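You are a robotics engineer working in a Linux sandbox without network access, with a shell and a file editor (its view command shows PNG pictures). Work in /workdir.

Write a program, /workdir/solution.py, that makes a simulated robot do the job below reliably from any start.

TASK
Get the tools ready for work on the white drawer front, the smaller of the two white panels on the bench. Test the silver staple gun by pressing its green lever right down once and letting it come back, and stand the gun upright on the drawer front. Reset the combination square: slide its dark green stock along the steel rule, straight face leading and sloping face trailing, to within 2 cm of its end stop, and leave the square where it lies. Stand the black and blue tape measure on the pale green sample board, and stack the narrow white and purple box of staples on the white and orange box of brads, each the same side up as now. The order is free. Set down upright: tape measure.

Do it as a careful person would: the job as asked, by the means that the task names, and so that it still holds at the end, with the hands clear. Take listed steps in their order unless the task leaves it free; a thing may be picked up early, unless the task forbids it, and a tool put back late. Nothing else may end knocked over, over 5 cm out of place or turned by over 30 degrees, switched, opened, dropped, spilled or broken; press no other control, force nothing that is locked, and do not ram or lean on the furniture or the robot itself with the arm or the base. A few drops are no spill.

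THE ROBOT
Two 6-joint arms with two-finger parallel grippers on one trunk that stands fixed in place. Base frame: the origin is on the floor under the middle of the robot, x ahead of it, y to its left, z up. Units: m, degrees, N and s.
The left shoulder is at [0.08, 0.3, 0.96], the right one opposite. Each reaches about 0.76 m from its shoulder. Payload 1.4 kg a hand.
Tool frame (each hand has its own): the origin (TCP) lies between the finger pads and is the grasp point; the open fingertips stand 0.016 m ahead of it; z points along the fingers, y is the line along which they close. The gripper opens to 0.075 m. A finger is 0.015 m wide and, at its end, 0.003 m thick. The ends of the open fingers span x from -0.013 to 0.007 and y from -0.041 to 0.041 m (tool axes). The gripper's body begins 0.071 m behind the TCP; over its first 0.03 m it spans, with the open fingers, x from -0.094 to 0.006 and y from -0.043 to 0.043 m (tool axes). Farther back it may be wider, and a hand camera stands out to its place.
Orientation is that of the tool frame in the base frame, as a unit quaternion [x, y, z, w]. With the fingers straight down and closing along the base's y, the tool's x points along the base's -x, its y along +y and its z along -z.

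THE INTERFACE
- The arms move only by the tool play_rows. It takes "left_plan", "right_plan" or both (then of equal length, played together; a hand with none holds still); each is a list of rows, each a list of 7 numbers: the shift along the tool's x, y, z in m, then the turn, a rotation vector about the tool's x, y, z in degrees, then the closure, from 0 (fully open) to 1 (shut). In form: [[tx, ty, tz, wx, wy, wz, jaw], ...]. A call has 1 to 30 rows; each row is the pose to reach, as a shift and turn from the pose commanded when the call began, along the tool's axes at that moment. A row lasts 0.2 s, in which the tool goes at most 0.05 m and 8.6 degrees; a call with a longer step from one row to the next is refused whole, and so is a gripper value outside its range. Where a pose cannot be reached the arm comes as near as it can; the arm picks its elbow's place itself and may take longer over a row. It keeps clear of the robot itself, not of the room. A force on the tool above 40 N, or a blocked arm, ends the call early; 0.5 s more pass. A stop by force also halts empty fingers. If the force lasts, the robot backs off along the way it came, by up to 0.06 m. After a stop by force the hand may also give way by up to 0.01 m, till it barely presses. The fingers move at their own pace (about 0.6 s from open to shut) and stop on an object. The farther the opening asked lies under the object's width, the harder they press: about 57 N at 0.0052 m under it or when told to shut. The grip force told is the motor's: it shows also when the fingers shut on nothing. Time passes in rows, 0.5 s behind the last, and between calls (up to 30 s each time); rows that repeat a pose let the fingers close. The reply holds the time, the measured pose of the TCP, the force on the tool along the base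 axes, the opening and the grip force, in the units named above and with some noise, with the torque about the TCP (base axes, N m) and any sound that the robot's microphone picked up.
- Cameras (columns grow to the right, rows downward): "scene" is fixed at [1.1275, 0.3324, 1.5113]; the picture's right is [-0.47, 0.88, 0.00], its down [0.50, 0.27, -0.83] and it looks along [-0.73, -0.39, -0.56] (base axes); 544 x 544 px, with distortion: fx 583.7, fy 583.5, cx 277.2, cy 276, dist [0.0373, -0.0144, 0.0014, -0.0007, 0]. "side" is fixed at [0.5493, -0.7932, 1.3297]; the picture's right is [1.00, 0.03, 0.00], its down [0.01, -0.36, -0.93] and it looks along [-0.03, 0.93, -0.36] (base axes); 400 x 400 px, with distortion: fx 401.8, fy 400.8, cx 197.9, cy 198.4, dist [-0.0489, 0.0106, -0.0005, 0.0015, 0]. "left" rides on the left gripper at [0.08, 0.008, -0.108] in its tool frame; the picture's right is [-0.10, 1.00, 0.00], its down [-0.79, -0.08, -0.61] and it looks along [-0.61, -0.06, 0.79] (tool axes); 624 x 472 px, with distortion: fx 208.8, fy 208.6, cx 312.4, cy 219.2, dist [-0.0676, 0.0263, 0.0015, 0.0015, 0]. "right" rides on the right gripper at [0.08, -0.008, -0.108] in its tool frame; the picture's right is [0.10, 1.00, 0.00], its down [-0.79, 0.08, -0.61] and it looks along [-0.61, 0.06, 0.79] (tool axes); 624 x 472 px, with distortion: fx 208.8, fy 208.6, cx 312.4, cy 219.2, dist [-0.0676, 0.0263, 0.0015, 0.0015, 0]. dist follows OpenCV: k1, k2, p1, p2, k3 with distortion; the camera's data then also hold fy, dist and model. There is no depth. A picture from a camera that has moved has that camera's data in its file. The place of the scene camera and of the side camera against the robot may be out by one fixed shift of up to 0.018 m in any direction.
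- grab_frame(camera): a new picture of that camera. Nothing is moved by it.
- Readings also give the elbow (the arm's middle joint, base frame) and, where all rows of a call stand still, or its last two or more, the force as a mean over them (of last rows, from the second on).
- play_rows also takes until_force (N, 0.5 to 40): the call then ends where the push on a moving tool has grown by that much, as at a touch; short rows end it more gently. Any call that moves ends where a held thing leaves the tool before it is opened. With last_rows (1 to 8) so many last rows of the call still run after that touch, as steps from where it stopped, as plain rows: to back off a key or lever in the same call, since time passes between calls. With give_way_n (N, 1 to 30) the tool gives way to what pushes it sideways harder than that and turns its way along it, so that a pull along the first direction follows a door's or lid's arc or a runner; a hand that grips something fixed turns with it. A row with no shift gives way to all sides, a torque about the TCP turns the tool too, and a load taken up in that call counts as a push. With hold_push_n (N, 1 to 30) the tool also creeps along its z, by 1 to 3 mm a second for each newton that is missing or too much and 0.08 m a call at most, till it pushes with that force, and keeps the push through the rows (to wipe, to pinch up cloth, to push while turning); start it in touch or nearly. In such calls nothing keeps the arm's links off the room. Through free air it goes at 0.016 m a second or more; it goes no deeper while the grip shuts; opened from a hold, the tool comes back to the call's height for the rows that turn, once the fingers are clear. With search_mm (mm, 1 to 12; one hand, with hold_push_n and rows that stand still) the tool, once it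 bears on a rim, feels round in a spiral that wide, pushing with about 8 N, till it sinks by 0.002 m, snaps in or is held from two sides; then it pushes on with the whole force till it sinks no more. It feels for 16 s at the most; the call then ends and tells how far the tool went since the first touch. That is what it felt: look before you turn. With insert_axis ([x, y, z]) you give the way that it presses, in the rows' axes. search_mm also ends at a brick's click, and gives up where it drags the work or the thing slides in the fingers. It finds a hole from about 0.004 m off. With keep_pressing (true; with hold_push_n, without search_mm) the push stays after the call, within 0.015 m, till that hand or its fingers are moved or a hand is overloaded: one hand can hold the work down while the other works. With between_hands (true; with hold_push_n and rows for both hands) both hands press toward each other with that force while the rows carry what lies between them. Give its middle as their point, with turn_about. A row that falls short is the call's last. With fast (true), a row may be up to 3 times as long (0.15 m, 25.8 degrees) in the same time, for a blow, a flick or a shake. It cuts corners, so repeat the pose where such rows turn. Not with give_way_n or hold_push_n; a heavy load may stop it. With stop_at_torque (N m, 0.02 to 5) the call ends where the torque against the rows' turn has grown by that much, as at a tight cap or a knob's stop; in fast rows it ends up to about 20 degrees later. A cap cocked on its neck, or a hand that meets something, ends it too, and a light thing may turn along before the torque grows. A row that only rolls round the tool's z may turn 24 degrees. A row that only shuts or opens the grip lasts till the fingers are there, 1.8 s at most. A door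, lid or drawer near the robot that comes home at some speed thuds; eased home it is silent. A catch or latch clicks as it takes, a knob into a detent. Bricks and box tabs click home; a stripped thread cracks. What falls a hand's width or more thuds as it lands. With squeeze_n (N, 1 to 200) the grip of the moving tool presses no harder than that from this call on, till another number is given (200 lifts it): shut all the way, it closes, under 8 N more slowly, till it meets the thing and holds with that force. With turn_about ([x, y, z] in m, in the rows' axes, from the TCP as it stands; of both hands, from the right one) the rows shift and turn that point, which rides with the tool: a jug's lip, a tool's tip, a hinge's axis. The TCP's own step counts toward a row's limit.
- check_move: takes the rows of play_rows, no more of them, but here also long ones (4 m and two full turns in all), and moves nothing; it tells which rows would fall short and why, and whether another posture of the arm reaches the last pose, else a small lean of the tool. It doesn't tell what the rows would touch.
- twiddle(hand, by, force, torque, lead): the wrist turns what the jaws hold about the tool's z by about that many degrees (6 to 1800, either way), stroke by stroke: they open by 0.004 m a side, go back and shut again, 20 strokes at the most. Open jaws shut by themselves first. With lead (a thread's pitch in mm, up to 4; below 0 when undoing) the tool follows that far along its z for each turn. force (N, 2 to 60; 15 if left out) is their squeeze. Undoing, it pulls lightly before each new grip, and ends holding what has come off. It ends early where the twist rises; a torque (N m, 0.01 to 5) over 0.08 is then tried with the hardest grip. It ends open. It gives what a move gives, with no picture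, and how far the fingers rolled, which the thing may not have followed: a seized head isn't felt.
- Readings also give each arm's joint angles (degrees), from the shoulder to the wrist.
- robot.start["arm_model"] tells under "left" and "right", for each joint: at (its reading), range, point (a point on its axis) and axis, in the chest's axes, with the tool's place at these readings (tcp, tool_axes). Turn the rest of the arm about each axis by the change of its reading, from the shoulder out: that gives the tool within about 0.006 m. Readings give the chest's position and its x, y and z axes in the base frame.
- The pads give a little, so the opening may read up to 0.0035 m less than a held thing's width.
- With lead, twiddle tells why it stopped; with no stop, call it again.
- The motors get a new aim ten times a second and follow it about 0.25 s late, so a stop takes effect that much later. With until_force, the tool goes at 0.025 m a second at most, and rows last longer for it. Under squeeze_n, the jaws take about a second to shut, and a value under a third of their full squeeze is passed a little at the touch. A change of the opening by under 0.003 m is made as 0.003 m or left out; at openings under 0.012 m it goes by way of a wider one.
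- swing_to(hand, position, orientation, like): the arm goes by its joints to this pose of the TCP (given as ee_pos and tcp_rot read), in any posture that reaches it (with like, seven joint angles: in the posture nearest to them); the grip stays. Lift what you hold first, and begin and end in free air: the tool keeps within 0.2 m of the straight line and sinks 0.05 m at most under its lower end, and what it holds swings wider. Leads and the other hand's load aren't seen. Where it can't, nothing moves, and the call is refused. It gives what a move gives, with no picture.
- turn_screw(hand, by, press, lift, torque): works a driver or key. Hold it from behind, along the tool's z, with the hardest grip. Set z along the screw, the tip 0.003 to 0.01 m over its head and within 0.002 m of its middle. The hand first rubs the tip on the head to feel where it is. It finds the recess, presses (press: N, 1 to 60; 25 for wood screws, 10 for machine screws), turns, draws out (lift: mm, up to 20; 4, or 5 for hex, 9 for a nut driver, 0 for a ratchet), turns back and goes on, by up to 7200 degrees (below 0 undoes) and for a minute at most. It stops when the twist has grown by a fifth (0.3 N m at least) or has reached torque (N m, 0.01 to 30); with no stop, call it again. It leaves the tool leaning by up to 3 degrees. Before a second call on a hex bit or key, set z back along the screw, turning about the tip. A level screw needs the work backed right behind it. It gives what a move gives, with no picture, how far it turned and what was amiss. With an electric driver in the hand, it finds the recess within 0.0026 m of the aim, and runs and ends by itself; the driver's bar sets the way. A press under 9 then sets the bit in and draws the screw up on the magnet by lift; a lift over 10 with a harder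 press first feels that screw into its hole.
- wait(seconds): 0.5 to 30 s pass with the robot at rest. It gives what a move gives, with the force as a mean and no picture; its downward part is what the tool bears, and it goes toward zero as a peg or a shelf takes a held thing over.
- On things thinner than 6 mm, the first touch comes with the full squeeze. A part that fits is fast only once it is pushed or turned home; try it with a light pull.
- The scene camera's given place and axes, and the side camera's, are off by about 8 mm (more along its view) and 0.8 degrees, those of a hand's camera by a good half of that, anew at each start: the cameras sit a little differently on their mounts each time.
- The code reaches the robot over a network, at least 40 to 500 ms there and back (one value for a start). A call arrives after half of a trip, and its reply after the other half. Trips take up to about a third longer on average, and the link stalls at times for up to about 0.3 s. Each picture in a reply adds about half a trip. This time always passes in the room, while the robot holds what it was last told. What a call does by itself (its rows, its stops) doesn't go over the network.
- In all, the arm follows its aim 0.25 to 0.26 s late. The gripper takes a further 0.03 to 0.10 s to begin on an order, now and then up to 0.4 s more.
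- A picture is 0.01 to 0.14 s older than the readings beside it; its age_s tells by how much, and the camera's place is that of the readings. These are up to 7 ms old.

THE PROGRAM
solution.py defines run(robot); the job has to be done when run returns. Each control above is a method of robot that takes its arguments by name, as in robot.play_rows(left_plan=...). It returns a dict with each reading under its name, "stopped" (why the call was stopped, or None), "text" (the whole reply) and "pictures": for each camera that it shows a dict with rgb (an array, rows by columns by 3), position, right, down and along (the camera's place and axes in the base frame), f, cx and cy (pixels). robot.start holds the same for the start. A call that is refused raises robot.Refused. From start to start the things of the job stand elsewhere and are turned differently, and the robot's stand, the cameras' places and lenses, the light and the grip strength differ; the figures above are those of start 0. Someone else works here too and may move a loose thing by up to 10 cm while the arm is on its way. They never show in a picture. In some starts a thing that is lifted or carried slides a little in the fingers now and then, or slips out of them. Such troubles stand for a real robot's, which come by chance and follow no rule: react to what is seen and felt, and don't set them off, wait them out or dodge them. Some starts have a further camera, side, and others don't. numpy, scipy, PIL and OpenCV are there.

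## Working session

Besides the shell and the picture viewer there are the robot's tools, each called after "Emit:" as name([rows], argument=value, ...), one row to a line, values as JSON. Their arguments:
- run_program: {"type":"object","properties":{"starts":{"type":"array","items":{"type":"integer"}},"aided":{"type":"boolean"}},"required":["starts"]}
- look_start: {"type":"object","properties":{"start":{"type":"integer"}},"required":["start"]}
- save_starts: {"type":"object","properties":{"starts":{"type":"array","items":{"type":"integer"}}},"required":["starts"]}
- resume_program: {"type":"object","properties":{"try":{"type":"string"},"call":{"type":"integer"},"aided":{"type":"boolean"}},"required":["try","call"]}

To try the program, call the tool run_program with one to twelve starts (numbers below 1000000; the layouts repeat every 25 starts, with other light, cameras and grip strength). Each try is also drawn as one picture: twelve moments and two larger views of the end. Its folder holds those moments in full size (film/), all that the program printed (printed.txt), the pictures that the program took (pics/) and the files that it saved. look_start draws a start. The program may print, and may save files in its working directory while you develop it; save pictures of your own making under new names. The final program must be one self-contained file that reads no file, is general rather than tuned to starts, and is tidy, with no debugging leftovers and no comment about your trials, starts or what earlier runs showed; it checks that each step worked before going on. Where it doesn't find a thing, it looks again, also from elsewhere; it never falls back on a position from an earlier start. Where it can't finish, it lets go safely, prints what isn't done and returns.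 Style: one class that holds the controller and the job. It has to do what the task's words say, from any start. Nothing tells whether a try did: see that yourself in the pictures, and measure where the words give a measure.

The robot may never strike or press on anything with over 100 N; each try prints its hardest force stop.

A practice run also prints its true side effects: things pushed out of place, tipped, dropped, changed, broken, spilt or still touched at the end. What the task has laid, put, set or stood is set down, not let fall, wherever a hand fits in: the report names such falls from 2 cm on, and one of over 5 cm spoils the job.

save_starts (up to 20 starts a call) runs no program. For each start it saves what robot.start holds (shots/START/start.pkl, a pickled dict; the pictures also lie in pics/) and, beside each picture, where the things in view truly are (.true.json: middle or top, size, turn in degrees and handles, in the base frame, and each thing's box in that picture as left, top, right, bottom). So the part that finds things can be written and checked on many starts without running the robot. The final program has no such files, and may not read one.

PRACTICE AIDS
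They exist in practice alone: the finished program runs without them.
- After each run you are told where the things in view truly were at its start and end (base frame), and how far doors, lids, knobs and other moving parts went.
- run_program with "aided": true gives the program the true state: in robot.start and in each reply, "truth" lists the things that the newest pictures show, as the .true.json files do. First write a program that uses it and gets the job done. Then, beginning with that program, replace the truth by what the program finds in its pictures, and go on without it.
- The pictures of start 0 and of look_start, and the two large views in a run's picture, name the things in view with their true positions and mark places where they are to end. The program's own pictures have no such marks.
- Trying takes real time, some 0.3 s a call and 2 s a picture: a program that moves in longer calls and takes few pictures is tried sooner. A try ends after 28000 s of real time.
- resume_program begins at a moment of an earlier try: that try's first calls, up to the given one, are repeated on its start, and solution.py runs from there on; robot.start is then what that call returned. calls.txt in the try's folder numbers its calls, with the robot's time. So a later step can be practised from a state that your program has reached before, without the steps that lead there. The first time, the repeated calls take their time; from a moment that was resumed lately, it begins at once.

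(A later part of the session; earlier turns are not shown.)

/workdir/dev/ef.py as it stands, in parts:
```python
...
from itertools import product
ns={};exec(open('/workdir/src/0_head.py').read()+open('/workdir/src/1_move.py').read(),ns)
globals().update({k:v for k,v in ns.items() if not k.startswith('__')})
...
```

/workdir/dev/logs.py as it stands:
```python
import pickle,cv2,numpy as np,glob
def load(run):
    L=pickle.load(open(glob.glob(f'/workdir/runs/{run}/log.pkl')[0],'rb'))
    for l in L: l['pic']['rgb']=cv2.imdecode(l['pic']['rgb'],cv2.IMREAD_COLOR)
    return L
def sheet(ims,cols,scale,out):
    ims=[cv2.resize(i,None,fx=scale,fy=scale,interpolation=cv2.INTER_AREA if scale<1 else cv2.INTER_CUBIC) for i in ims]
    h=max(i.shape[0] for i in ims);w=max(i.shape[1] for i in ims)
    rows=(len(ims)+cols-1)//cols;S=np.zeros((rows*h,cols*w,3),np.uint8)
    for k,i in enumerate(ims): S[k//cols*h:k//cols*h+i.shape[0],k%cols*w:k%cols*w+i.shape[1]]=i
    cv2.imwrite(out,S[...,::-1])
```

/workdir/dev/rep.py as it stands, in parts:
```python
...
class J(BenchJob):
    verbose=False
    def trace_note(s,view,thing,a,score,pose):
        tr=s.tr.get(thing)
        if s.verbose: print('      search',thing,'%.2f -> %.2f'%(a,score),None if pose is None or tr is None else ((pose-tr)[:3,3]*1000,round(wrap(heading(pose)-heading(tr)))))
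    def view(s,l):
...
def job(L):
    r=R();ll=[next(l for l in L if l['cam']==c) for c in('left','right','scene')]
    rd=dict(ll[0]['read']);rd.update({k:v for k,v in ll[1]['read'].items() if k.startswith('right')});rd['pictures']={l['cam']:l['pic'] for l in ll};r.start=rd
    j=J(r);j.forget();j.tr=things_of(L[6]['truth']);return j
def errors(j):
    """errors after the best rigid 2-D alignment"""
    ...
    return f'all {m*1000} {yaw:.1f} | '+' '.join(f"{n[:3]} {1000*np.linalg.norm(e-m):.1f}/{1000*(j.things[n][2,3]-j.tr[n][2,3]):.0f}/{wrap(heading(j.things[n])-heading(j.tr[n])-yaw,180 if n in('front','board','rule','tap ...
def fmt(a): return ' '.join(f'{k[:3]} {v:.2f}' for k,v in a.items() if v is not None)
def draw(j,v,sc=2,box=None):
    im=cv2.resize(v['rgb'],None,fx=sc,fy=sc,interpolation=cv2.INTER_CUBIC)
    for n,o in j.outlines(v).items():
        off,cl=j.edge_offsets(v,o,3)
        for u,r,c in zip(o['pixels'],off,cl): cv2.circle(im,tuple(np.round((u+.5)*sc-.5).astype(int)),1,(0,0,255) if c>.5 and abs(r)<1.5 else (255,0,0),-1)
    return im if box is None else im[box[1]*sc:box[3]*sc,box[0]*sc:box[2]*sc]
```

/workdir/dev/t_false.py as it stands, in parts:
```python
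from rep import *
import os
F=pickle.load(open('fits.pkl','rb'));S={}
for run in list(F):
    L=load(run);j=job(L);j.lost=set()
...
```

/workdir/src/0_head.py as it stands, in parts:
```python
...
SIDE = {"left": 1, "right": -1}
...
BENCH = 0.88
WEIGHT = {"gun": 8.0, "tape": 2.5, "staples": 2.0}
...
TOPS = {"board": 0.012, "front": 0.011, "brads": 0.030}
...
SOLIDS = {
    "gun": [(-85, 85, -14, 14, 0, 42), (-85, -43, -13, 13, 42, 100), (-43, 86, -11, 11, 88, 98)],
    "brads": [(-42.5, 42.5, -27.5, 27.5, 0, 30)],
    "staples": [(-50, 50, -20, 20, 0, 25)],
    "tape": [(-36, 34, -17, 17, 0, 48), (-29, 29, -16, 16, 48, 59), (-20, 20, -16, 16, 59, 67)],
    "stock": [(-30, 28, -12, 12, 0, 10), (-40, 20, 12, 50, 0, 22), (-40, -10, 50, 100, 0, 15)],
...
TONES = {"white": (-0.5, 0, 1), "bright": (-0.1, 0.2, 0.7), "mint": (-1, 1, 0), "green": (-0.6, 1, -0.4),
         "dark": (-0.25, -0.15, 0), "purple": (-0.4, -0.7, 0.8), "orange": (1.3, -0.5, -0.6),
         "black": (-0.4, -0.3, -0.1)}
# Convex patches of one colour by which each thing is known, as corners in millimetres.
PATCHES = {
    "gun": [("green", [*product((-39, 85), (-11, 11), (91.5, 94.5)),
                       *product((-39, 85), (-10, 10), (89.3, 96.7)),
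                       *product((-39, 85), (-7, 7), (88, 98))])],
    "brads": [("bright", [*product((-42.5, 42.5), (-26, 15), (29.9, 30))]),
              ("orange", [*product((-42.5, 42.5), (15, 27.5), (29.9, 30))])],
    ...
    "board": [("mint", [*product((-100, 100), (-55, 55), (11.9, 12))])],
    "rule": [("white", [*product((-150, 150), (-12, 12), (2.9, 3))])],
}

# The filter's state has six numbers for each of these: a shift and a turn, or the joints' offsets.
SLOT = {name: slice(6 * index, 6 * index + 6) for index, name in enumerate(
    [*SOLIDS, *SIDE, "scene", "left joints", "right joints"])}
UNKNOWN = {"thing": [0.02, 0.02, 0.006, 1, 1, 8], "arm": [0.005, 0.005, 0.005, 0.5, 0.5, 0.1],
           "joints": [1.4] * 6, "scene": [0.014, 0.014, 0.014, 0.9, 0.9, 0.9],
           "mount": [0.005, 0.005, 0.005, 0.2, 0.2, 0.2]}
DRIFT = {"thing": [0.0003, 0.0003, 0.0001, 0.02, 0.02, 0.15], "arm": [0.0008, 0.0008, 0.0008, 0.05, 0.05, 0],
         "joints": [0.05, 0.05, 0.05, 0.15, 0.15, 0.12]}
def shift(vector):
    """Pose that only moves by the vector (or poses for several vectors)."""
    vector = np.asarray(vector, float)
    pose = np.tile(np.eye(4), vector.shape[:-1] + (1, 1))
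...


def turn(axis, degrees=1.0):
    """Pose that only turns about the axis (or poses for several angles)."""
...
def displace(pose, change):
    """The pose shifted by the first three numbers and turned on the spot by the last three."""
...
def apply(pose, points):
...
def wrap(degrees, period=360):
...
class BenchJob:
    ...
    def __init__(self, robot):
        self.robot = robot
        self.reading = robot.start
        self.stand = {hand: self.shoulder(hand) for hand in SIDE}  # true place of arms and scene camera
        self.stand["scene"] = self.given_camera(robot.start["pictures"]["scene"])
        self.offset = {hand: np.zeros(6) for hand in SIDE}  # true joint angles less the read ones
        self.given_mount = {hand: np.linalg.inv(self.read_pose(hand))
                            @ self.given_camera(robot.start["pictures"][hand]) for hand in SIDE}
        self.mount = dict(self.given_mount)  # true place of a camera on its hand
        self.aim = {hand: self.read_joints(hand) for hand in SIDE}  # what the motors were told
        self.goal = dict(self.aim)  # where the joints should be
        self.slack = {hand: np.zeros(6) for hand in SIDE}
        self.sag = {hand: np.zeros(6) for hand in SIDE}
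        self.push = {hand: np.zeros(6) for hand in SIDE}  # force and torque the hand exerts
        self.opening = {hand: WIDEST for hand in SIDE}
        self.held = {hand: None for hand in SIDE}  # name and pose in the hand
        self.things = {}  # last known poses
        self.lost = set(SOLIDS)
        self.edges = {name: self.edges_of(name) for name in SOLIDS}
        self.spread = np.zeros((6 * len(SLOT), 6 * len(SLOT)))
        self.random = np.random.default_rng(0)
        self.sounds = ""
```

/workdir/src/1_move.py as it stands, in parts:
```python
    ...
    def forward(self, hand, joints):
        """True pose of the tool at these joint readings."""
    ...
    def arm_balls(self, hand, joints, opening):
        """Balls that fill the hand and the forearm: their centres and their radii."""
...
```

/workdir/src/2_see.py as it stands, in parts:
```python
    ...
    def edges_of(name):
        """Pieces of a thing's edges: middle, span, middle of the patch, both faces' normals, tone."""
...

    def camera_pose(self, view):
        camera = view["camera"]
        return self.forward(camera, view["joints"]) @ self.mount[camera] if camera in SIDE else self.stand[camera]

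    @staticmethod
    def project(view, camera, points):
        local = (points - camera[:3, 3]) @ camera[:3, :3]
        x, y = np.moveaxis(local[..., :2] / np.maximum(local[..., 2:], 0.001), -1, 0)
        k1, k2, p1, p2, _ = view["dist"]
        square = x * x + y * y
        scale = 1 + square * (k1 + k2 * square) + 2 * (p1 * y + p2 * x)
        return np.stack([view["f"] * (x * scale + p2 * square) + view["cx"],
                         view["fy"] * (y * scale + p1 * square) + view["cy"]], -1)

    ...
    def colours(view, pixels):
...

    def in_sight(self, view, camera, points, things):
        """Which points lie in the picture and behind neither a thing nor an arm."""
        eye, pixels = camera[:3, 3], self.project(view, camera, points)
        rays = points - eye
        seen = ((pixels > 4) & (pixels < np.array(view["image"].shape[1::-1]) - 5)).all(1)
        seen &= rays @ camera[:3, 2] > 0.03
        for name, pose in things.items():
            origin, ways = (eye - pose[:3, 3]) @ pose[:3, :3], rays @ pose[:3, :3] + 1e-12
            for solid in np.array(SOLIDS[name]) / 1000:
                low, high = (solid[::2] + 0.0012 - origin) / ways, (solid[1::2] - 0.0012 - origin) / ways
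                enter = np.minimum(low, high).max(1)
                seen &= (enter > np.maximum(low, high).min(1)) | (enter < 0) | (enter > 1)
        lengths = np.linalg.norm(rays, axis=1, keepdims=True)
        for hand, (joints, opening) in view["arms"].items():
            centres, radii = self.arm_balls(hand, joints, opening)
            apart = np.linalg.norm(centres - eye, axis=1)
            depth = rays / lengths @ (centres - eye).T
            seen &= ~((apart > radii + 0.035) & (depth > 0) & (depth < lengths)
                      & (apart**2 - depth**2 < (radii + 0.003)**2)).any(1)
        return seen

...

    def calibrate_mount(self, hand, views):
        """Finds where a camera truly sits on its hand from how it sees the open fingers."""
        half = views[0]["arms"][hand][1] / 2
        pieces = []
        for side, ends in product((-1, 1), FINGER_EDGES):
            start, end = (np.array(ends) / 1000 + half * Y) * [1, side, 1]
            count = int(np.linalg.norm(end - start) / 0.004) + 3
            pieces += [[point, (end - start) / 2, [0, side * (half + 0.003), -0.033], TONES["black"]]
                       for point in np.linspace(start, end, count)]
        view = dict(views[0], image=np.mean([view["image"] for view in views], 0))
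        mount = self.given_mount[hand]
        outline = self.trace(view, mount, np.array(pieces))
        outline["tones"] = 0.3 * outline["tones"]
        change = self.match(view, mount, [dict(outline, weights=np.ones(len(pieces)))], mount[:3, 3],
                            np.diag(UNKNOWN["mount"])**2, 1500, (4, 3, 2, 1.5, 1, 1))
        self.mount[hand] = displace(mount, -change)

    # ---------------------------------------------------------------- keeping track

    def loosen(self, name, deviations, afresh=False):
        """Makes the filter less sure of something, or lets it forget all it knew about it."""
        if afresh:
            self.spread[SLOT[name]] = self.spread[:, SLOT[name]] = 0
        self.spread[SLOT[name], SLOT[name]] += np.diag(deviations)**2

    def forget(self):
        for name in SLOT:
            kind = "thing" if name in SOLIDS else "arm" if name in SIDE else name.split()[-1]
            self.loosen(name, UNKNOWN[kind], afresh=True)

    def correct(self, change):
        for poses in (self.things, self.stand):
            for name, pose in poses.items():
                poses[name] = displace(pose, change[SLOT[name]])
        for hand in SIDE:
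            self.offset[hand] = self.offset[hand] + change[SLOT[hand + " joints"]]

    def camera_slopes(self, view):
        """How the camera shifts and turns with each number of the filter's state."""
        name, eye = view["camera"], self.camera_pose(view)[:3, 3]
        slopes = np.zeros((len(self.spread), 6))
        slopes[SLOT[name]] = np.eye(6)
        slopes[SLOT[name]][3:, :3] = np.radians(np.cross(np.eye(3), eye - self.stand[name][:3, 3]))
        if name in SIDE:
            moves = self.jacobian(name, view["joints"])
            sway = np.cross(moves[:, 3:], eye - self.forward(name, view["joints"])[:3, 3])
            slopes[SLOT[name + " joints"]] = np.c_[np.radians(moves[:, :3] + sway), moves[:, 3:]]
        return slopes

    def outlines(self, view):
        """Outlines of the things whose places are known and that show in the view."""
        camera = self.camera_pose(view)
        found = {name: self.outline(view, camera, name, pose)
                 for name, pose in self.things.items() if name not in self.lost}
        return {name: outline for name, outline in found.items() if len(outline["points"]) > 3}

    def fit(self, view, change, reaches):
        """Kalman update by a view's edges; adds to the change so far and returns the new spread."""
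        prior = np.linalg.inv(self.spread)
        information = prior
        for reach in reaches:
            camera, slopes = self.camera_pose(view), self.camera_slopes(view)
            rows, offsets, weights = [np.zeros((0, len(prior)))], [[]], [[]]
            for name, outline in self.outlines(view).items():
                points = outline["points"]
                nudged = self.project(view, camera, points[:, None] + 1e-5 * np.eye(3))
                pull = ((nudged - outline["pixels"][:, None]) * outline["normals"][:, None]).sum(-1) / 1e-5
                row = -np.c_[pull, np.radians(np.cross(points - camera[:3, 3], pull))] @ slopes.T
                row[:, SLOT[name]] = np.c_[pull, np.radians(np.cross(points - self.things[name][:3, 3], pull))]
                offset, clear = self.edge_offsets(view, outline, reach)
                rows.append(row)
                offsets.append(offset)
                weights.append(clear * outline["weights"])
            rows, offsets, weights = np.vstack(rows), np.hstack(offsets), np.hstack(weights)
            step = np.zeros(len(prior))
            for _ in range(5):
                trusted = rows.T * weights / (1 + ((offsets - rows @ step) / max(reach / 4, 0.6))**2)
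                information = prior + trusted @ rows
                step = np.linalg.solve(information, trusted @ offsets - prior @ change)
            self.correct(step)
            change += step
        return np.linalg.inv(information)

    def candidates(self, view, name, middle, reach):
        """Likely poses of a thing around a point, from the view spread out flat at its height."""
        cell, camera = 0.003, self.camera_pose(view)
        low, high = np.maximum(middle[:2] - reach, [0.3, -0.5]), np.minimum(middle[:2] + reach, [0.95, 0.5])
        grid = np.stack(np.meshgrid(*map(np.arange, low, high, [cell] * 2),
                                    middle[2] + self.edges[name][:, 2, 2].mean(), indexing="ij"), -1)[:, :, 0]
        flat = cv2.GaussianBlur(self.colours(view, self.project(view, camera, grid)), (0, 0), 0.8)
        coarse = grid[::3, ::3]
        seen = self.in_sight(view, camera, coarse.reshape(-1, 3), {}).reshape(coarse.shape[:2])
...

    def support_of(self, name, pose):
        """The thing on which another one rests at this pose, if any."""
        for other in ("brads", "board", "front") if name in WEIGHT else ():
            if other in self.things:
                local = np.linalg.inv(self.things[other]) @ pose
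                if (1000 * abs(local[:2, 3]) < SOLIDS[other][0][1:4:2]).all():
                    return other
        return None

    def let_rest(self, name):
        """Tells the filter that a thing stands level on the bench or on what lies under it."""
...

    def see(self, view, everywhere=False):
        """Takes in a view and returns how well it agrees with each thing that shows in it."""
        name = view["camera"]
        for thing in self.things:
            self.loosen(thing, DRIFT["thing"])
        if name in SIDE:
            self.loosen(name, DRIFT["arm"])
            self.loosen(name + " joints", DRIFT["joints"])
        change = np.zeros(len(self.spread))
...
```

```bash
cd /workdir; python - <<'E'
s=open('src/2_see.py').read()
a=s.index('    def in_sight');b=s.index('    def calibrate_mount')
s=s[:a]+'''    def in_sight(self, view, points, things):
        """Which points lie in the picture and behind neither a thing nor an arm."""
        eye, pixels = view["pose"][:3, 3], self.project(view, points)
        rays = points - eye
        seen = ((pixels > 4) & (pixels < np.array(view["image"].shape[1::-1]) - 5)).all(1)
        seen &= rays @ view["pose"][:3, 2] > 0.03
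        for name, pose in things.items():
            origin, ways = (eye - pose[:3, 3]) @ pose[:3, :3], rays @ pose[:3, :3] + 1e-12
            for solid in np.array(SOLIDS[name]) / 1000:
                low, high = (solid[::2] + 0.0012 - origin) / ways, (solid[1::2] - 0.0012 - origin) / ways
                enter = np.minimum(low, high).max(1)
                seen &= (enter > np.maximum(low, high).min(1)) | (enter < 0) | (enter > 1)
        lengths = np.linalg.norm(rays, axis=1, keepdims=True)
        for centres, radii in view["balls"]:
            apart = np.linalg.norm(centres - eye, axis=1)
            depth = rays / lengths @ (centres - eye).T
            seen &= ~((apart > radii + 0.035) & (depth > 0) & (depth < lengths)
                      & (apart**2 - depth**2 < (radii + 0.003)**2)).any(1)
        return seen

    def trace(self, view, pieces):
        """Pieces of edge as a view shows them; the normals point into the patch."""
        points = pieces[:, 0]
        pixels = self.project(view, points)
        spans = self.project(view, points + pieces[:, 1]) - pixels
        lengths = np.linalg.norm(spans, axis=1)
        normals = spans[:, ::-1] * [1, -1] / lengths[:, None]
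        inward = self.project(view, points + 0.01 * (pieces[:, 2] - points)) - pixels
        normals *= np.sign((inward * normals).sum(1, keepdims=True))
        return {"view": view, "points": points, "pixels": pixels, "normals": normals,
                "tones": pieces[:, -1], "weights": np.minimum(lengths / 6, 1)}

    def outline(self, view, name, pose, edges=None):
        """The visible outline of a thing at a pose, and what part of the whole outline that is."""
        pieces = self.edges[edges or name].copy()
        pieces[:, :5] = pieces[:, :5] @ pose[:3, :3].T
        pieces[:, [0, 2]] += pose[:3, 3]
        facing = ((view["pose"][:3, 3] - pieces[:, :1]) * pieces[:, 3:5]).sum(2)
        pieces = pieces[facing[:, 0] * facing[:, 1] < 0]
        seen = self.in_sight(view, pieces[:, 0], {**self.known(), name: pose})
        return dict(self.trace(view, pieces[seen]), part=seen.mean())

    def outlines(self, views, name, pose, edges=None):
        """A thing's outlines in those of the views that show enough of it."""
        found = [self.outline(view, name, pose, edges) for view in views]
        return [outline for outline in found if outline["part"] > 0.3 and outline["weights"].sum() > 8]

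    def edge_offsets(self, outline, reach):
        """How many pixels inward the picture's edge lies at each piece, and how clear it is."""
        steps = np.arange(-reach - 1.5, reach + 1.6, 0.5)
        across = outline["pixels"][:, None] + outline["normals"][:, None] * steps[:, None]
        tone = (self.colours(outline["view"], across) * outline["tones"][:, None]).sum(-1)
        rise = tone[:, 4:] - tone[:, :-4]
        before, middle, after, steps = rise[:, :-2], rise[:, 1:-1], rise[:, 2:], steps[3:-3]
        peaks = middle * (middle >= before) * (middle >= after)
        best = np.arange(len(peaks)), (peaks * (1 - 0.4 * (steps / reach)**2)).argmax(1)
        fine = (after - before)[best] / np.maximum((2 * middle - before - after)[best], 1e-6)
        return steps[best[1]] + 0.25 * fine.clip(-1, 1), (peaks[best] / 0.03 - 1).clip(0, 1)

    def agreement(self, views, name, pose):
        """Share of a thing's outline that lies on edges in the views, or None if too little shows."""
        shares, parts = [], []
        for outline in self.outlines(views, name, pose):
            offsets, clear = self.edge_offsets(outline, 4)
            allowed = 1.5 + 0.15 / np.linalg.norm(outline["points"] - outline["view"]["pose"][:3, 3], axis=1)
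            shares.append(np.average(clear * (allowed - abs(offsets)).clip(0, 1), weights=outline["weights"]))
            parts.append(outline["part"])
        return np.average(shares, weights=parts) if shares else None

    def contrast(self, outline, pixels, width):
        inside, outside = (self.colours(outline["view"], pixels + side * width * outline["normals"])
                           for side in (1, -1))
        return ((inside - outside) * outline["tones"]).sum(-1)

    def match(self, outlines, pivot, spread, tries, widths=(4, 3, 2, 1.5)):
        """Shift and turn about a pivot, within the spread, that lays outlines best on edges."""
        shares = np.sqrt([outline["weights"].sum() for outline in outlines])
        outlines = [{key: value[::1 + len(outline["points"]) * len(outlines) // 200] if np.ndim(value) else value
                     for key, value in outline.items()} for outline in outlines]
        prior, best = np.linalg.inv(spread), np.zeros(6)
        for width in widths:
            changes = np.vstack([best, self.random.multivariate_normal(best, spread, tries)])
            moves = displace(shift(pivot), changes) @ shift(-pivot)
            costs = 0.002 * (changes @ prior * changes).sum(1)
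            for outline, share in zip(outlines, shares / shares.sum()):
                contrast = self.contrast(outline, self.project(outline["view"], apply(moves, outline["points"])), width)
                costs -= share * np.average(np.tanh(contrast / 0.15), 1, outline["weights"])
            order = np.argsort(costs)
            best, spread = changes[order[0]], 0.8 * np.cov(changes[order[:15]].T) + 0.05 * spread
        return best

'''+s[b:]
s=s.replace('''    def camera_pose(self, view):
        camera = view["camera"]
        return self.forward(camera, view["joints"]) @ self.mount[camera] if camera in SIDE else self.stand[camera]
''','''    def place_camera(self, view):
        """Brings a view's camera, and the arms that block it, to where they are now thought to be."""
        name = view["camera"]
        view["pose"] = self.forward(name, view["joints"]) @ self.mount[name] if name in SIDE else self.stand[name]
        view["balls"] = [self.arm_balls(hand, *view["arms"][hand]) for hand in SIDE]
''').replace('''    def project(view, camera, points):
        local = (points - camera[:3, 3]) @ camera[:3, :3]''','''    def project(view, points):
        local = (points - view["pose"][:3, 3]) @ view["pose"][:3, :3]''')
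a=s.index('        view = dict(views[0], image');b=s.index('    # ---------------------------------------------------------------- keeping track')
s=s[:a]+'''        mount = self.given_mount[hand]
        view = dict(views[0], pose=mount, image=np.mean([view["image"] for view in views], 0))
        outline = dict(self.trace(view, np.array(pieces)), weights=np.ones(len(pieces)))
        change = self.match([outline], mount[:3, 3], np.diag(UNKNOWN["mount"])**2, 1500, (4, 3, 2, 1.5, 1, 1))
        self.mount[hand] = displace(mount, -change)

    # ---------------------------------------------------------------- finding things

    def known(self):
        return {name: pose for name, pose in self.things.items() if name not in self.lost}

    def candidates(self, views, name, level):
        """Likely poses of a thing, from the views spread out flat at the height of its patches."""
        cell = 0.003
        grid = np.stack(np.meshgrid(np.arange(0.35, 0.95, cell), np.arange(-0.5, 0.5, cell),
                                    level + self.edges[name][:, 2, 2].mean(), indexing="ij"), -1)[:, :, 0]
        others = {other: pose for other, pose in self.known().items() if other != name}
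        sources = {tone: np.zeros(grid.shape[:2], np.float32) for tone, _ in PATCHES[name]}
        for view in views:
            flat = cv2.GaussianBlur(self.colours(view, self.project(view, grid)), (0, 0), 0.8)
            coarse = grid[::3, ::3]
            seen = self.in_sight(view, coarse.reshape(-1, 3), others).reshape(coarse.shape[:2])
            seen = seen.repeat(3, 0).repeat(3, 1)[:len(flat), :flat.shape[1]]
            for tone in sources:
                slopes = np.array(np.gradient(flat @ TONES[tone]))
                slopes *= seen / np.maximum(np.hypot(*slopes), 0.04)
                sources[tone] -= np.gradient(slopes[0], axis=0) + np.gradient(slopes[1], axis=1)
        half = int(np.linalg.norm(self.edges[name][:, 0, :2], axis=1).max() / cell) + 2
        angles = np.arange(-180, 0 if name in TWO_ENDED else 180, max(2, 150 // half))
        scores = np.zeros((len(angles), *grid.shape[:2]), np.float32)
        for score, angle in zip(scores, angles):
            masks = {tone: np.zeros((2 * half + 1, 2 * half + 1), np.float32) for tone in sources}
            for tone, corners in PATCHES[name]:
                corners = apply(turn(Z, angle), corners)[:, 1::-1] / 1000 / cell + half
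                cv2.fillConvexPoly(masks[tone], cv2.convexHull(np.int32(16 * corners)), 1, shift=4)
            for tone in sources:
                score += cv2.filter2D(sources[tone], -1, masks[tone], borderType=cv2.BORDER_CONSTANT)
        poses = []
        for _ in range(3):
            row, column = np.unravel_index(scores.max(0).argmax(), grid.shape[:2])
            spot = scores[:, max(row - 7, 0):row + 8, max(column - 7, 0):column + 8]
            for _ in range(3):
                index, down, across = np.unravel_index(spot.argmax(), spot.shape)
                x, y, _ = grid[max(row - 7, 0) + down, max(column - 7, 0) + across]
                poses.append(shift([x, y, level]) @ turn(Z, angles[index]))
                spot[abs(wrap(angles - angles[index])) < 25] = -np.inf
            spot[:] = -np.inf
        return poses

    def head_first(self, views, pose):
        """Of the two guns that could have this lever, the one whose head shows in the views."""
        def edginess(gun):
            return sum(abs(self.contrast(outline, outline["pixels"][None], 1.5)).clip(0, 0.04).mean() - 0.022
                       for outline in self.outlines(views, "gun", gun, "head"))

        return max(pose, pose @ shift(2 * self.edges["gun"][0, 2, 0] * X) @ turn(Z, 180), key=edginess)

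    def search(self, views, name, enough):
        """Looks for a thing all over the bench and takes the best find if it agrees well enough."""
        last = [self.things[name]] if name in self.things else []
        levels = {BENCH + (0.012 if name == "gun" else 0), *(round(pose[2, 3], 3) for pose in last)}
        best = enough, None
        for pose in last + [pose for level in sorted(levels) for pose in self.candidates(views, name, level)]:
            for spread in ([0.005, 0.005, 0.003, 0.7, 0.7, 7], [0.002, 0.002, 0.002, 0.5, 0.5, 3]):
                outlines = self.outlines(views, name, pose)
                if outlines:
                    pose = displace(pose, self.match(outlines, pose[:3, 3], np.diag(spread)**2, 200, (4, 2.5, 1.5)))
            shown = sum(outline["part"] for outline in outlines) / (0.6 + 0.2 * (len(views) - 1))
            score = (self.agreement(views, name, pose) or 0) * min(shown, 1)
            best = max(best, (score, pose), key=lambda find: find[0])
        self.trace_note(views, name, *best)
        if best[1] is not None:
            self.things[name] = self.head_first(views, best[1]) if name == "gun" else best[1]
            self.loosen(name, UNKNOWN["thing"], afresh=True)
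            self.lost.discard(name)
        return best[1] is not None

'''+s[b:]
s=s.replace('name, eye = view["camera"], self.camera_pose(view)[:3, 3]','name, eye = view["camera"], view["pose"][:3, 3]')
a=s.index('    def outlines(self, view):');b=s.index('    def fit(')
s=s[:a]+'''    def in_view(self, view):
        """Outlines of the known things that show in a view."""
        self.place_camera(view)
        found = {name: self.outline(view, name, pose) for name, pose in self.known().items()}
        return {name: outline for name, outline in found.items() if len(outline["points"]) > 3}

'''+s[b:]
s=s.replace('''            camera, slopes = self.camera_pose(view), self.camera_slopes(view)
            rows, offsets''','''            outlines = self.in_view(view)
            camera, slopes = view["pose"], self.camera_slopes(view)
            rows, offsets''').replace("in self.outlines(view).items():\n                points","in outlines.items():\n                points")
s=s.replace("self.project(view, camera, points[:, None]","self.project(view, points[:, None]").replace("self.edge_offsets(view, outline, reach)","self.edge_offsets(outline, reach)")
s=s.replace('''            change += step
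''','''            change += step
        self.place_camera(view)
''')
a=s.index('    def candidates(self, view, name, middle');b=s.index('    def support_of')
s=s[:a]+s[b:]
a=s.index('    def see(')
s=s[:a]+'''    def see(self, view, seek=()):
        """Takes in a view; things that aren't where they were count as lost unless they are sought."""
        name = view["camera"]
        for thing in self.things:
            self.loosen(thing, DRIFT["thing"])
        if name in SIDE:
            self.loosen(name, DRIFT["arm"])
            self.loosen(name + " joints", DRIFT["joints"])
        change = np.zeros(len(self.spread))
        outlines = list(self.in_view(view).values())
        slopes = self.camera_slopes(view)
        spread = slopes.T @ self.spread @ slopes
        if outlines and np.trace(spread[3:, 3:]) > 3:
            sway = self.match(outlines, view["pose"][:3, 3], 1.5 * spread, 2500, (6, 4, 3))
            change -= self.spread @ slopes @ np.linalg.solve(spread, sway)
            self.correct(change)
        self.fit(view, change, (8, 5, 3))
        for thing, pose in self.known().items():
            agreement = self.agreement([view], thing, pose)
            if agreement is not None and agreement < 0.3:
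                self.lost.add(thing)
        for thing in seek:
            if thing in self.lost and self.search([view], thing, 0.75):
                change[SLOT[thing]] = 0
        self.spread = self.fit(view, change, (3, 2))
        for thing in self.things:
            if thing not in WEIGHT or self.things.keys() >= TOPS.keys():
                self.let_rest(thing)

    def take_stock(self, views):
        """Takes in views from several sides and finds in them every thing that isn't in its place."""
        for view in views:
            self.see(view, () if len(self.known()) > 3 else LANDMARKS)
        for view in views:
            self.place_camera(view)
        for name in SOLIDS:
            agreement = name in self.things and self.agreement(views, name, self.things[name]) or 0
            if agreement > 0.65 or self.search(views, name, max(agreement + 0.05, 0.5)) or agreement > 0.45:
                self.lost.discard(name)
        if "gun" in self.things:
            self.things["gun"] = self.head_first(views, self.things["gun"])
'''
open('src/2_see.py','w').write(s)
s=open('src/0_head.py').read()
s=s.replace('"black": (-0.4, -0.3, -0.1)','"black": (-0.12, -0.09, -0.03)')
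s=s.replace('''(2.9, 3))])],
}
''','''(2.9, 3))])],
    "head": [("dark", [*product((-85, -43), (-13, 13), (42, 100))])],
}
TWO_ENDED = ("gun", "tape", "front", "board", "rule")  # these look much the same from either end
LANDMARKS = ("gun", "staples", "stock", "front")  # one picture is enough to know these
''').replace("self.edges_of(name) for name in SOLIDS","self.edges_of(name) for name in PATCHES")
open('src/0_head.py','w').write(s)
s=open('dev/rep.py').read()
s=s.replace('''def trace_note(s,view,thing,a,score,pose):''','''def trace_note(s,views,thing,score,pose):''').replace("'%.2f -> %.2f'%(a,score)","len(views),'%.2f'%score")
s=s.replace("for n,o in j.outlines(v).items():","for n,o in j.in_view(v).items():").replace("j.edge_offsets(v,o,3)","j.edge_offsets(o,3)")
s=s.replace("def fmt(a): return ' '.join(f'{k[:3]} {v:.2f}' for k,v in a.items() if v is not None)","def fmt(j,V): return ' '.join(f'{k[:3]} {v:.2f}' for k,v in ((k,j.agreement(V,k,p)) for k,p in j.things.items()) if v is not None)")
s="import os\nos.environ['OMP_NUM_THREADS']=os.environ['OPENBLAS_NUM_THREADS']='1'\n"+s
open('dev/rep.py','w').write(s)
E
cd dev; cat > t_survey.py <<'E'
from rep import *
def survey(L,verbose=False):
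    j=job(L);j.verbose=verbose;V=[j.view(l) for l in L[:6]]
    for h in SIDE: j.calibrate_mount(h,[v for v in V if v['camera']==h])
    V=[V[i] for i in(4,3,5,1,0,2)]
    for rnd in range(2):
        if rnd: j.forget()
        j.take_stock(V)
        if verbose: print('  ',fmt(j,V));print('    ',errors(j))
    return j,V
if __name__=='__main__':
  runs=sys.argv[1:] or sorted(r for r in os.listdir('../runs') if r[:3] in('015','016'))
  for run in runs:
    t=time.time();j,V=survey(load(run),len(runs)==1);print(run[-7:],errors(j),'%.0fs'%(time.time()-t),'min %.2f'%min(j.agreement(V,k,p) or 0 for k,p in j.things.items()))
    if len(runs)==1: sheet([draw(j,v,2,(110,0,510,240)) for v in V],2,1,'/workdir/view/a.png')
E
python t_survey.py 016_start1; python t_survey.py
```

```text
      search gun 1 0.99 (array([-0.6,  1.1, -5.2]), 3)
      search staples 1 0.80 (array([-10.3,   0.7,  -3.7]), 1)
      search stock 1 0.79 (array([-14.7,  -2.9,  -0.8]), 3)
      search front 1 0.97 (array([-12.4,   8.8,  -2.7]), -180)
      search brads 6 0.50 (array([-2.6,  1.5, -0.9]), 2)
      search tape 6 0.66 (array([ 320.5, -298.5,   -5.2]), 6)
      search board 6 0.70 (array([-3.2,  2.8, -1.2]), 0)
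      search rule 6 0.68 (array([-4.6,  3.7, -2.1]), 1)
   gun 0.96 sta 0.81 sto 0.85 fro 0.94 bra 0.50 tap 0.66 boa 0.70 rul 0.68
     all [-4.   3.1] 0.7 | gun 2.6/-3/-0.4 sta 2.2/0/-0.0 sto 1.1/0/0.0 fro 4.4/-0/-0.0 bra 0.2/-1/1.3 tap 442.1/-5/5.1 boa 0.1/-1/-0.2 rul 1.7/-2/0.4 lost 
   gun 0.94 sta 0.83 sto 0.89 fro 0.96 bra 0.70 tap 0.68 boa 0.80 rul 0.81
     all [-5.8  3.6] 0.6 | gun 2.1/-0/0.2 sta 0.5/0/-0.1 sto 0.8/0/-0.0 fro 2.4/-0/-0.1 bra 1.2/0/0.0 tap 434.8/-0/9.8 boa 0.2/0/-0.0 rul 0.6/-0/0.2 lost 
_start1 all [-5.8  3.6] 0.6 | gun 2.1/-0/0.2 sta 0.5/0/-0.1 sto 0.8/0/-0.0 fro 2.4/-0/-0.1 bra 1.2/0/0.0 tap 434.8/-0/9.8 boa 0.2/0/-0.0 rul 0.6/-0/0.2 lost  7s min 0.68
_start0 all [ 1.2 -1.2] -0.4 | gun 3.3/-0/0.4 sta 2.0/2/-0.6 fro 3.4/0/-0.0 sto 1.5/0/-0.4 bra 1.0/0/1.7 tap 0.4/1/1.4 boa 0.5/0/-0.1 rul 1.9/-0/0.0 lost  10s min 0.60
_start7 all [0.3 0.6] 0.4 | gun 4.1/-0/-0.2 fro 4.9/0/0.0 sta 2.5/1/0.8 sto 1.2/0/-0.4 bra 246.8/-8/-166.7 tap 0.0/0/0.1 boa 1.7/-0/-0.6 lost {'rule'} 15s min 0.58
_start1 all [-5.8  3.6] 0.6 | gun 2.1/-0/0.2 sta 0.5/0/-0.1 sto 0.8/0/-0.0 fro 2.4/-0/-0.1 bra 1.2/0/0.0 tap 434.8/-0/9.8 boa 0.2/0/-0.0 rul 0.6/-0/0.2 lost  7s min 0.68
start13 all [ 0.8 -1.8] -0.3 | gun 2.4/-0/-0.0 sta 1.2/-0/-0.0 fro 2.5/-0/-0.2 sto 1.1/0/-0.1 bra 12.5/0/-179.4 tap 0.9/0/0.3 boa 0.1/0/0.0 rul 1.2/0/0.1 lost  10s min 0.57
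start15 all [-3.7  5. ] 0.5 | gun 4.3/-4/-1.1 sta 0.2/-0/0.0 sto 1.4/0/-0.4 fro 2.5/-0/0.5 boa 0.5/0/-0.0 rul 0.7/-0/0.1 lost {'brads', 'tape'} 9s min 0.70
start18 all [-0.5  2.7] 0.1 | gun 4.0/-3/-0.7 sto 2.2/0/-0.3 fro 2.9/-0/0.0 sta 0.4/-0/0.4 tap 1.1/1/-1.1 boa 0.7/0/0.0 rul 0.5/-0/0.1 lost {'brads'} 11s min 0.63
start19 all [ 3.9 -0.9] -0.5 | gun 3.5/-0/-0.3 sta 2.0/1/-0.3 sto 0.8/0/-0.6 fro 3.4/0/0.0 bra 4.0/-1/1.7 boa 6.7/0/4.0 rul 1.0/0/-0.0 tap 3.3/-2/1.8 lost  9s min 0.62
_start2 all [ 4.9 -0.2] -0.4 | gun 4.3/-0/0.2 sta 0.0/-0/-0.3 sto 0.9/0/-0.1 fro 3.0/0/-0.1 bra 233.9/-6/27.9 tap 1.4/0/0.7 boa 1.4/0/-0.0 rul 1.1/-0/0.0 lost  9s min 0.59
start20 all [-2.2 -0.6] -0.2 | gun 3.2/-0/-0.2 sta 0.2/-0/0.6 fro 3.2/-0/-0.1 sto 1.8/0/-0.1 bra 0.3/0/-0.0 tap 1.0/0/2.3 boa 5.2/0/4.1 rul 1.0/-0/0.0 lost  6s min 0.65
_start3 all [-3.2  6.7] 0.5 | gun 4.1/-0/-0.2 sta 0.2/-0/-0.0 fro 3.7/-0/0.1 sto 1.7/0/-0.4 bra 1.3/0/0.3 tap 1.8/0/-0.2 boa 5.2/0/3.8 rul 0.6/0/0.0 lost  8s min 0.66Traceback (most recent call last):
  File "/workdir/dev/t_survey.py", line 14, in <module>
    t=time.time();j,V=survey(load(run),len(runs)==1);print(run[-7:],errors(j),'%.0fs'%(time.time()-t),'min %.2f'%min(j.agreement(V,k,p) or 0 for k,p in j.things.items()))
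                             ~~~~^^^^^
  File "/workdir/dev/logs.py", line 3, in load
    L=pickle.load(open(glob.glob(f'/workdir/runs/{run}/log.pkl')[0],'rb'))
                       ~~~~~~~~~~~~~~~~~~~~~~~~~~~~~~~~~~~~~~~~~^^^
IndexError: list index out of range
```

```bash
cd /workdir; python - <<'E'
s=open('src/2_see.py').read()
s=s.replace('''            parts.append(outline["part"])
        return np.average(shares, weights=parts) if shares else None''','''            lengths.append(outline["weights"].sum())
        return np.average(shares, weights=lengths) if shares else None''').replace("shares, parts = [], []","shares, lengths = [], []")
s=s.replace('''        for view in views:
            self.see(view, () if len(self.known()) > 3 else LANDMARKS)
        for view in views:
            self.place_camera(view)
''','''        for view in views:
            self.see(view)
''')
open('src/2_see.py','w').write(s)
E
cd dev; cat > t_survey.py <<'E'
from rep import *
import glob
def survey(L,verbose=False):
    j=job(L);j.verbose=verbose;V=[j.view(l) for l in L[:6]]
    for h in SIDE: j.calibrate_mount(h,[v for v in V if v['camera']==h])
    V=[V[i] for i in(4,3,5,1,0,2)]
    for v in V: j.see(v,LANDMARKS)
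    j.forget()
    for v in V: j.see(v)
    for rnd in range(2):
        j.take_stock(V)
        if verbose: print('  ',fmt(j,V));print('    ',errors(j))
    return j,V
RUNS=sorted(r.split('/')[-2] for r in glob.glob('../runs/01[56]*/log.pkl'))
if __name__=='__main__':
  runs=sys.argv[1:] or RUNS
  for run in runs:
    t=time.time();j,V=survey(load(run),len(runs)==1);print(run[-7:],errors(j),'%.0fs'%(time.time()-t),'min %.2f'%min(j.agreement(V,k,p) or 0 for k,p in j.things.items()))
    if len(runs)==1: sheet([draw(j,v,2,(110,0,510,240)) for v in V],2,1,'/workdir/view/a.png')
E
python t_survey.py;  python t_survey.py 016_start3
```

```text
_start0 all [ 5.9 -4.1] -0.9 | gun 10.2/0/0.7 sta 12.8/22/-0.2 fro 1.6/0/-0.5 sto 10.7/13/0.9 boa 1.6/0/-0.3 rul 9.3/-0/0.2 lost {'brads', 'tape'} 12s min 0.34
_start7 all [-2.6  0.6] 0.1 | gun 4.2/-3/-1.6 fro 3.9/-0/0.3 sta 1.3/1/-0.1 sto 1.4/0/0.0 bra 246.8/-6/-167.2 tap 1.4/2/-0.0 lost {'rule', 'board'} 13s min 0.63
_start1 all [-7.8  4.2] 0.7 | gun 4.8/-3/-1.0 sta 0.4/0/-0.1 sto 1.0/0/0.1 fro 2.5/-0/-0.2 boa 0.1/0/-0.1 rul 0.6/-0/0.1 bra 0.9/-0/1.0 tap 0.6/1/1.3 lost  8s min 0.52
start13 all [-1.5 -5.9] -0.3 | gun 19.8/-10/-1.3 sta 6.9/21/0.7 fro 7.2/0/-1.8 sto 2.5/12/0.4 bra 24.9/-3/-178.5 boa 6.2/6/0.0 rul 16.1/-0/-0.5 lost {'tape'} 13s min 0.25
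start15 all [-2.7  7.9] 0.6 | gun 1.6/5/0.4 sta 7.9/20/1.8 sto 4.0/11/1.6 fro 2.4/0/-1.2 boa 1.6/1/-0.4 rul 12.8/0/-0.6 lost {'brads', 'tape'} 12s min 0.13
start18 all [-1.4  2.4] 0.1 | gun 4.8/-3/-0.6 sto 2.0/0/-0.2 fro 3.3/-0/-0.0 sta 0.4/-0/0.4 tap 0.9/1/-1.1 boa 0.7/-0/0.0 rul 0.8/-0/0.1 bra 3.0/-2/0.5 lost  11s min 0.50
start19 all [9.1 3.5] -0.8 | gun 28.4/-9/-1.0 sta 17.0/19/-0.2 fro 1.5/0/0.2 bra 286.0/-0/169.0 boa 4.6/5/0.7 rul 3.9/0/0.6 lost {'stock', 'tape'} 12s min 0.28
_start2 all [ 2.3 -0.4] 0.2 | gun 12.5/1/-0.5 sta 4.7/19/0.0 sto 6.1/11/1.2 fro 7.1/0/-1.6 bra 7.1/11/0.5 boa 2.0/8/0.0 rul 12.2/-0/-0.6 lost {'tape'} 12s min 0.31
start20 all [-3.2  0.2] 0.3 | gun 3.8/-0/0.1 sta 1.2/0/0.4 fro 2.9/-0/-0.2 sto 2.1/0/-0.3 bra 0.7/0/-0.3 tap 0.6/0/1.1 boa 0.3/1/0.1 rul 1.1/-0/-0.1 lost  9s min 0.77
_start3 all [-3.8  5.3] 0.5 | gun 4.6/-0/0.5 sta 0.7/0/-0.2 fro 3.2/-0/0.2 sto 1.4/0/-0.5 bra 0.9/0/0.5 boa 1.0/0/-0.1 rul 0.7/0/0.1 tap 0.9/1/-0.7 lost  10s min 0.75
_start5 all [-0.7 -3.8] -0.6 | gun 3.0/-0/0.5 sta 0.7/0/-0.1 sto 1.0/0/-0.1 fro 2.5/-0/-0.2 bra 0.6/0/0.4 tap 1.1/0/-0.3 boa 0.5/0/0.1 rul 0.8/-0/0.3 lost  12s min 0.77
_start8 all [-3.2  5.8] 0.8 | gun 3.2/-0/0.3 sta 1.1/-0/0.2 fro 3.8/-0/-0.1 sto 0.6/0/-0.2 bra 1.2/0/0.8 tap 1.0/0/-0.5 boa 0.7/0/-0.1 rul 1.0/-0/0.1 lost  10s min 0.72
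_start9 all [2.4 2.8] 0.4 | gun 6.3/-2/-0.8 sta 0.7/1/0.6 fro 2.6/-0/0.1 tap 1.4/2/-0.5 sto 2.2/0/-0.3 boa 0.9/0/0.0 rul 1.2/-0/0.2 lost {'brads'} 12s min 0.73
      search gun 1 0.85 (array([-3.7,  1.8, -8.7]), -6)
      search staples 1 0.79 (array([ 0.8, 17.1, -1.2]), -2)
      search stock 1 0.75 None
      search front 1 0.93 (array([-18.3,  11.1,   0.3]), -5)
      search stock 1 0.75 None
      search stock 1 0.75 None
      search stock 1 0.75 None
      search stock 1 0.75 None
      search stock 1 0.77 (array([-9.2,  6.6,  3.3]), 2)
      search brads 6 0.66 (array([-1.9,  4.3,  3. ]), 0)
      search tape 6 0.50 None
      search board 6 0.90 (array([-1.7,  6.6,  1. ]), 1)
      search rule 6 0.76 (array([-6.5, -3.6,  3.6]), 1)
   gun 0.98 sta 0.83 fro 0.98 sto 0.76 bra 0.66 boa 0.90 rul 0.76
     all [-3.1  6.5] 0.4 | gun 5.7/-5/-2.4 sta 1.9/1/0.0 fro 4.3/-0/0.4 sto 0.5/0/-0.5 bra 1.5/3/-0.9 boa 0.3/1/0.8 rul 10.4/4/0.8 lost {'tape'}
      search tape 6 0.82 (array([-3.8,  3.6,  0.7]), 180)
      search board 6 0.97 (array([-1.5,  5.6,  0.2]), 0)
   gun 0.90 sta 0.82 fro 0.99 sto 0.81 bra 0.75 boa 0.97 rul 0.91 tap 0.82
     all [-3.8  5.3] 0.5 | gun 4.6/-0/0.5 sta 0.7/0/-0.2 fro 3.2/-0/0.2 sto 1.4/0/-0.5 bra 0.9/0/0.5 boa 1.0/0/-0.1 rul 0.7/0/0.1 tap 0.9/1/-0.7 lost 
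_start3 all [-3.8  5.3] 0.5 | gun 4.6/-0/0.5 sta 0.7/0/-0.2 fro 3.2/-0/0.2 sto 1.4/0/-0.5 bra 0.9/0/0.5 boa 1.0/0/-0.1 rul 0.7/0/0.1 tap 0.9/1/-0.7 lost  10s min 0.75
```

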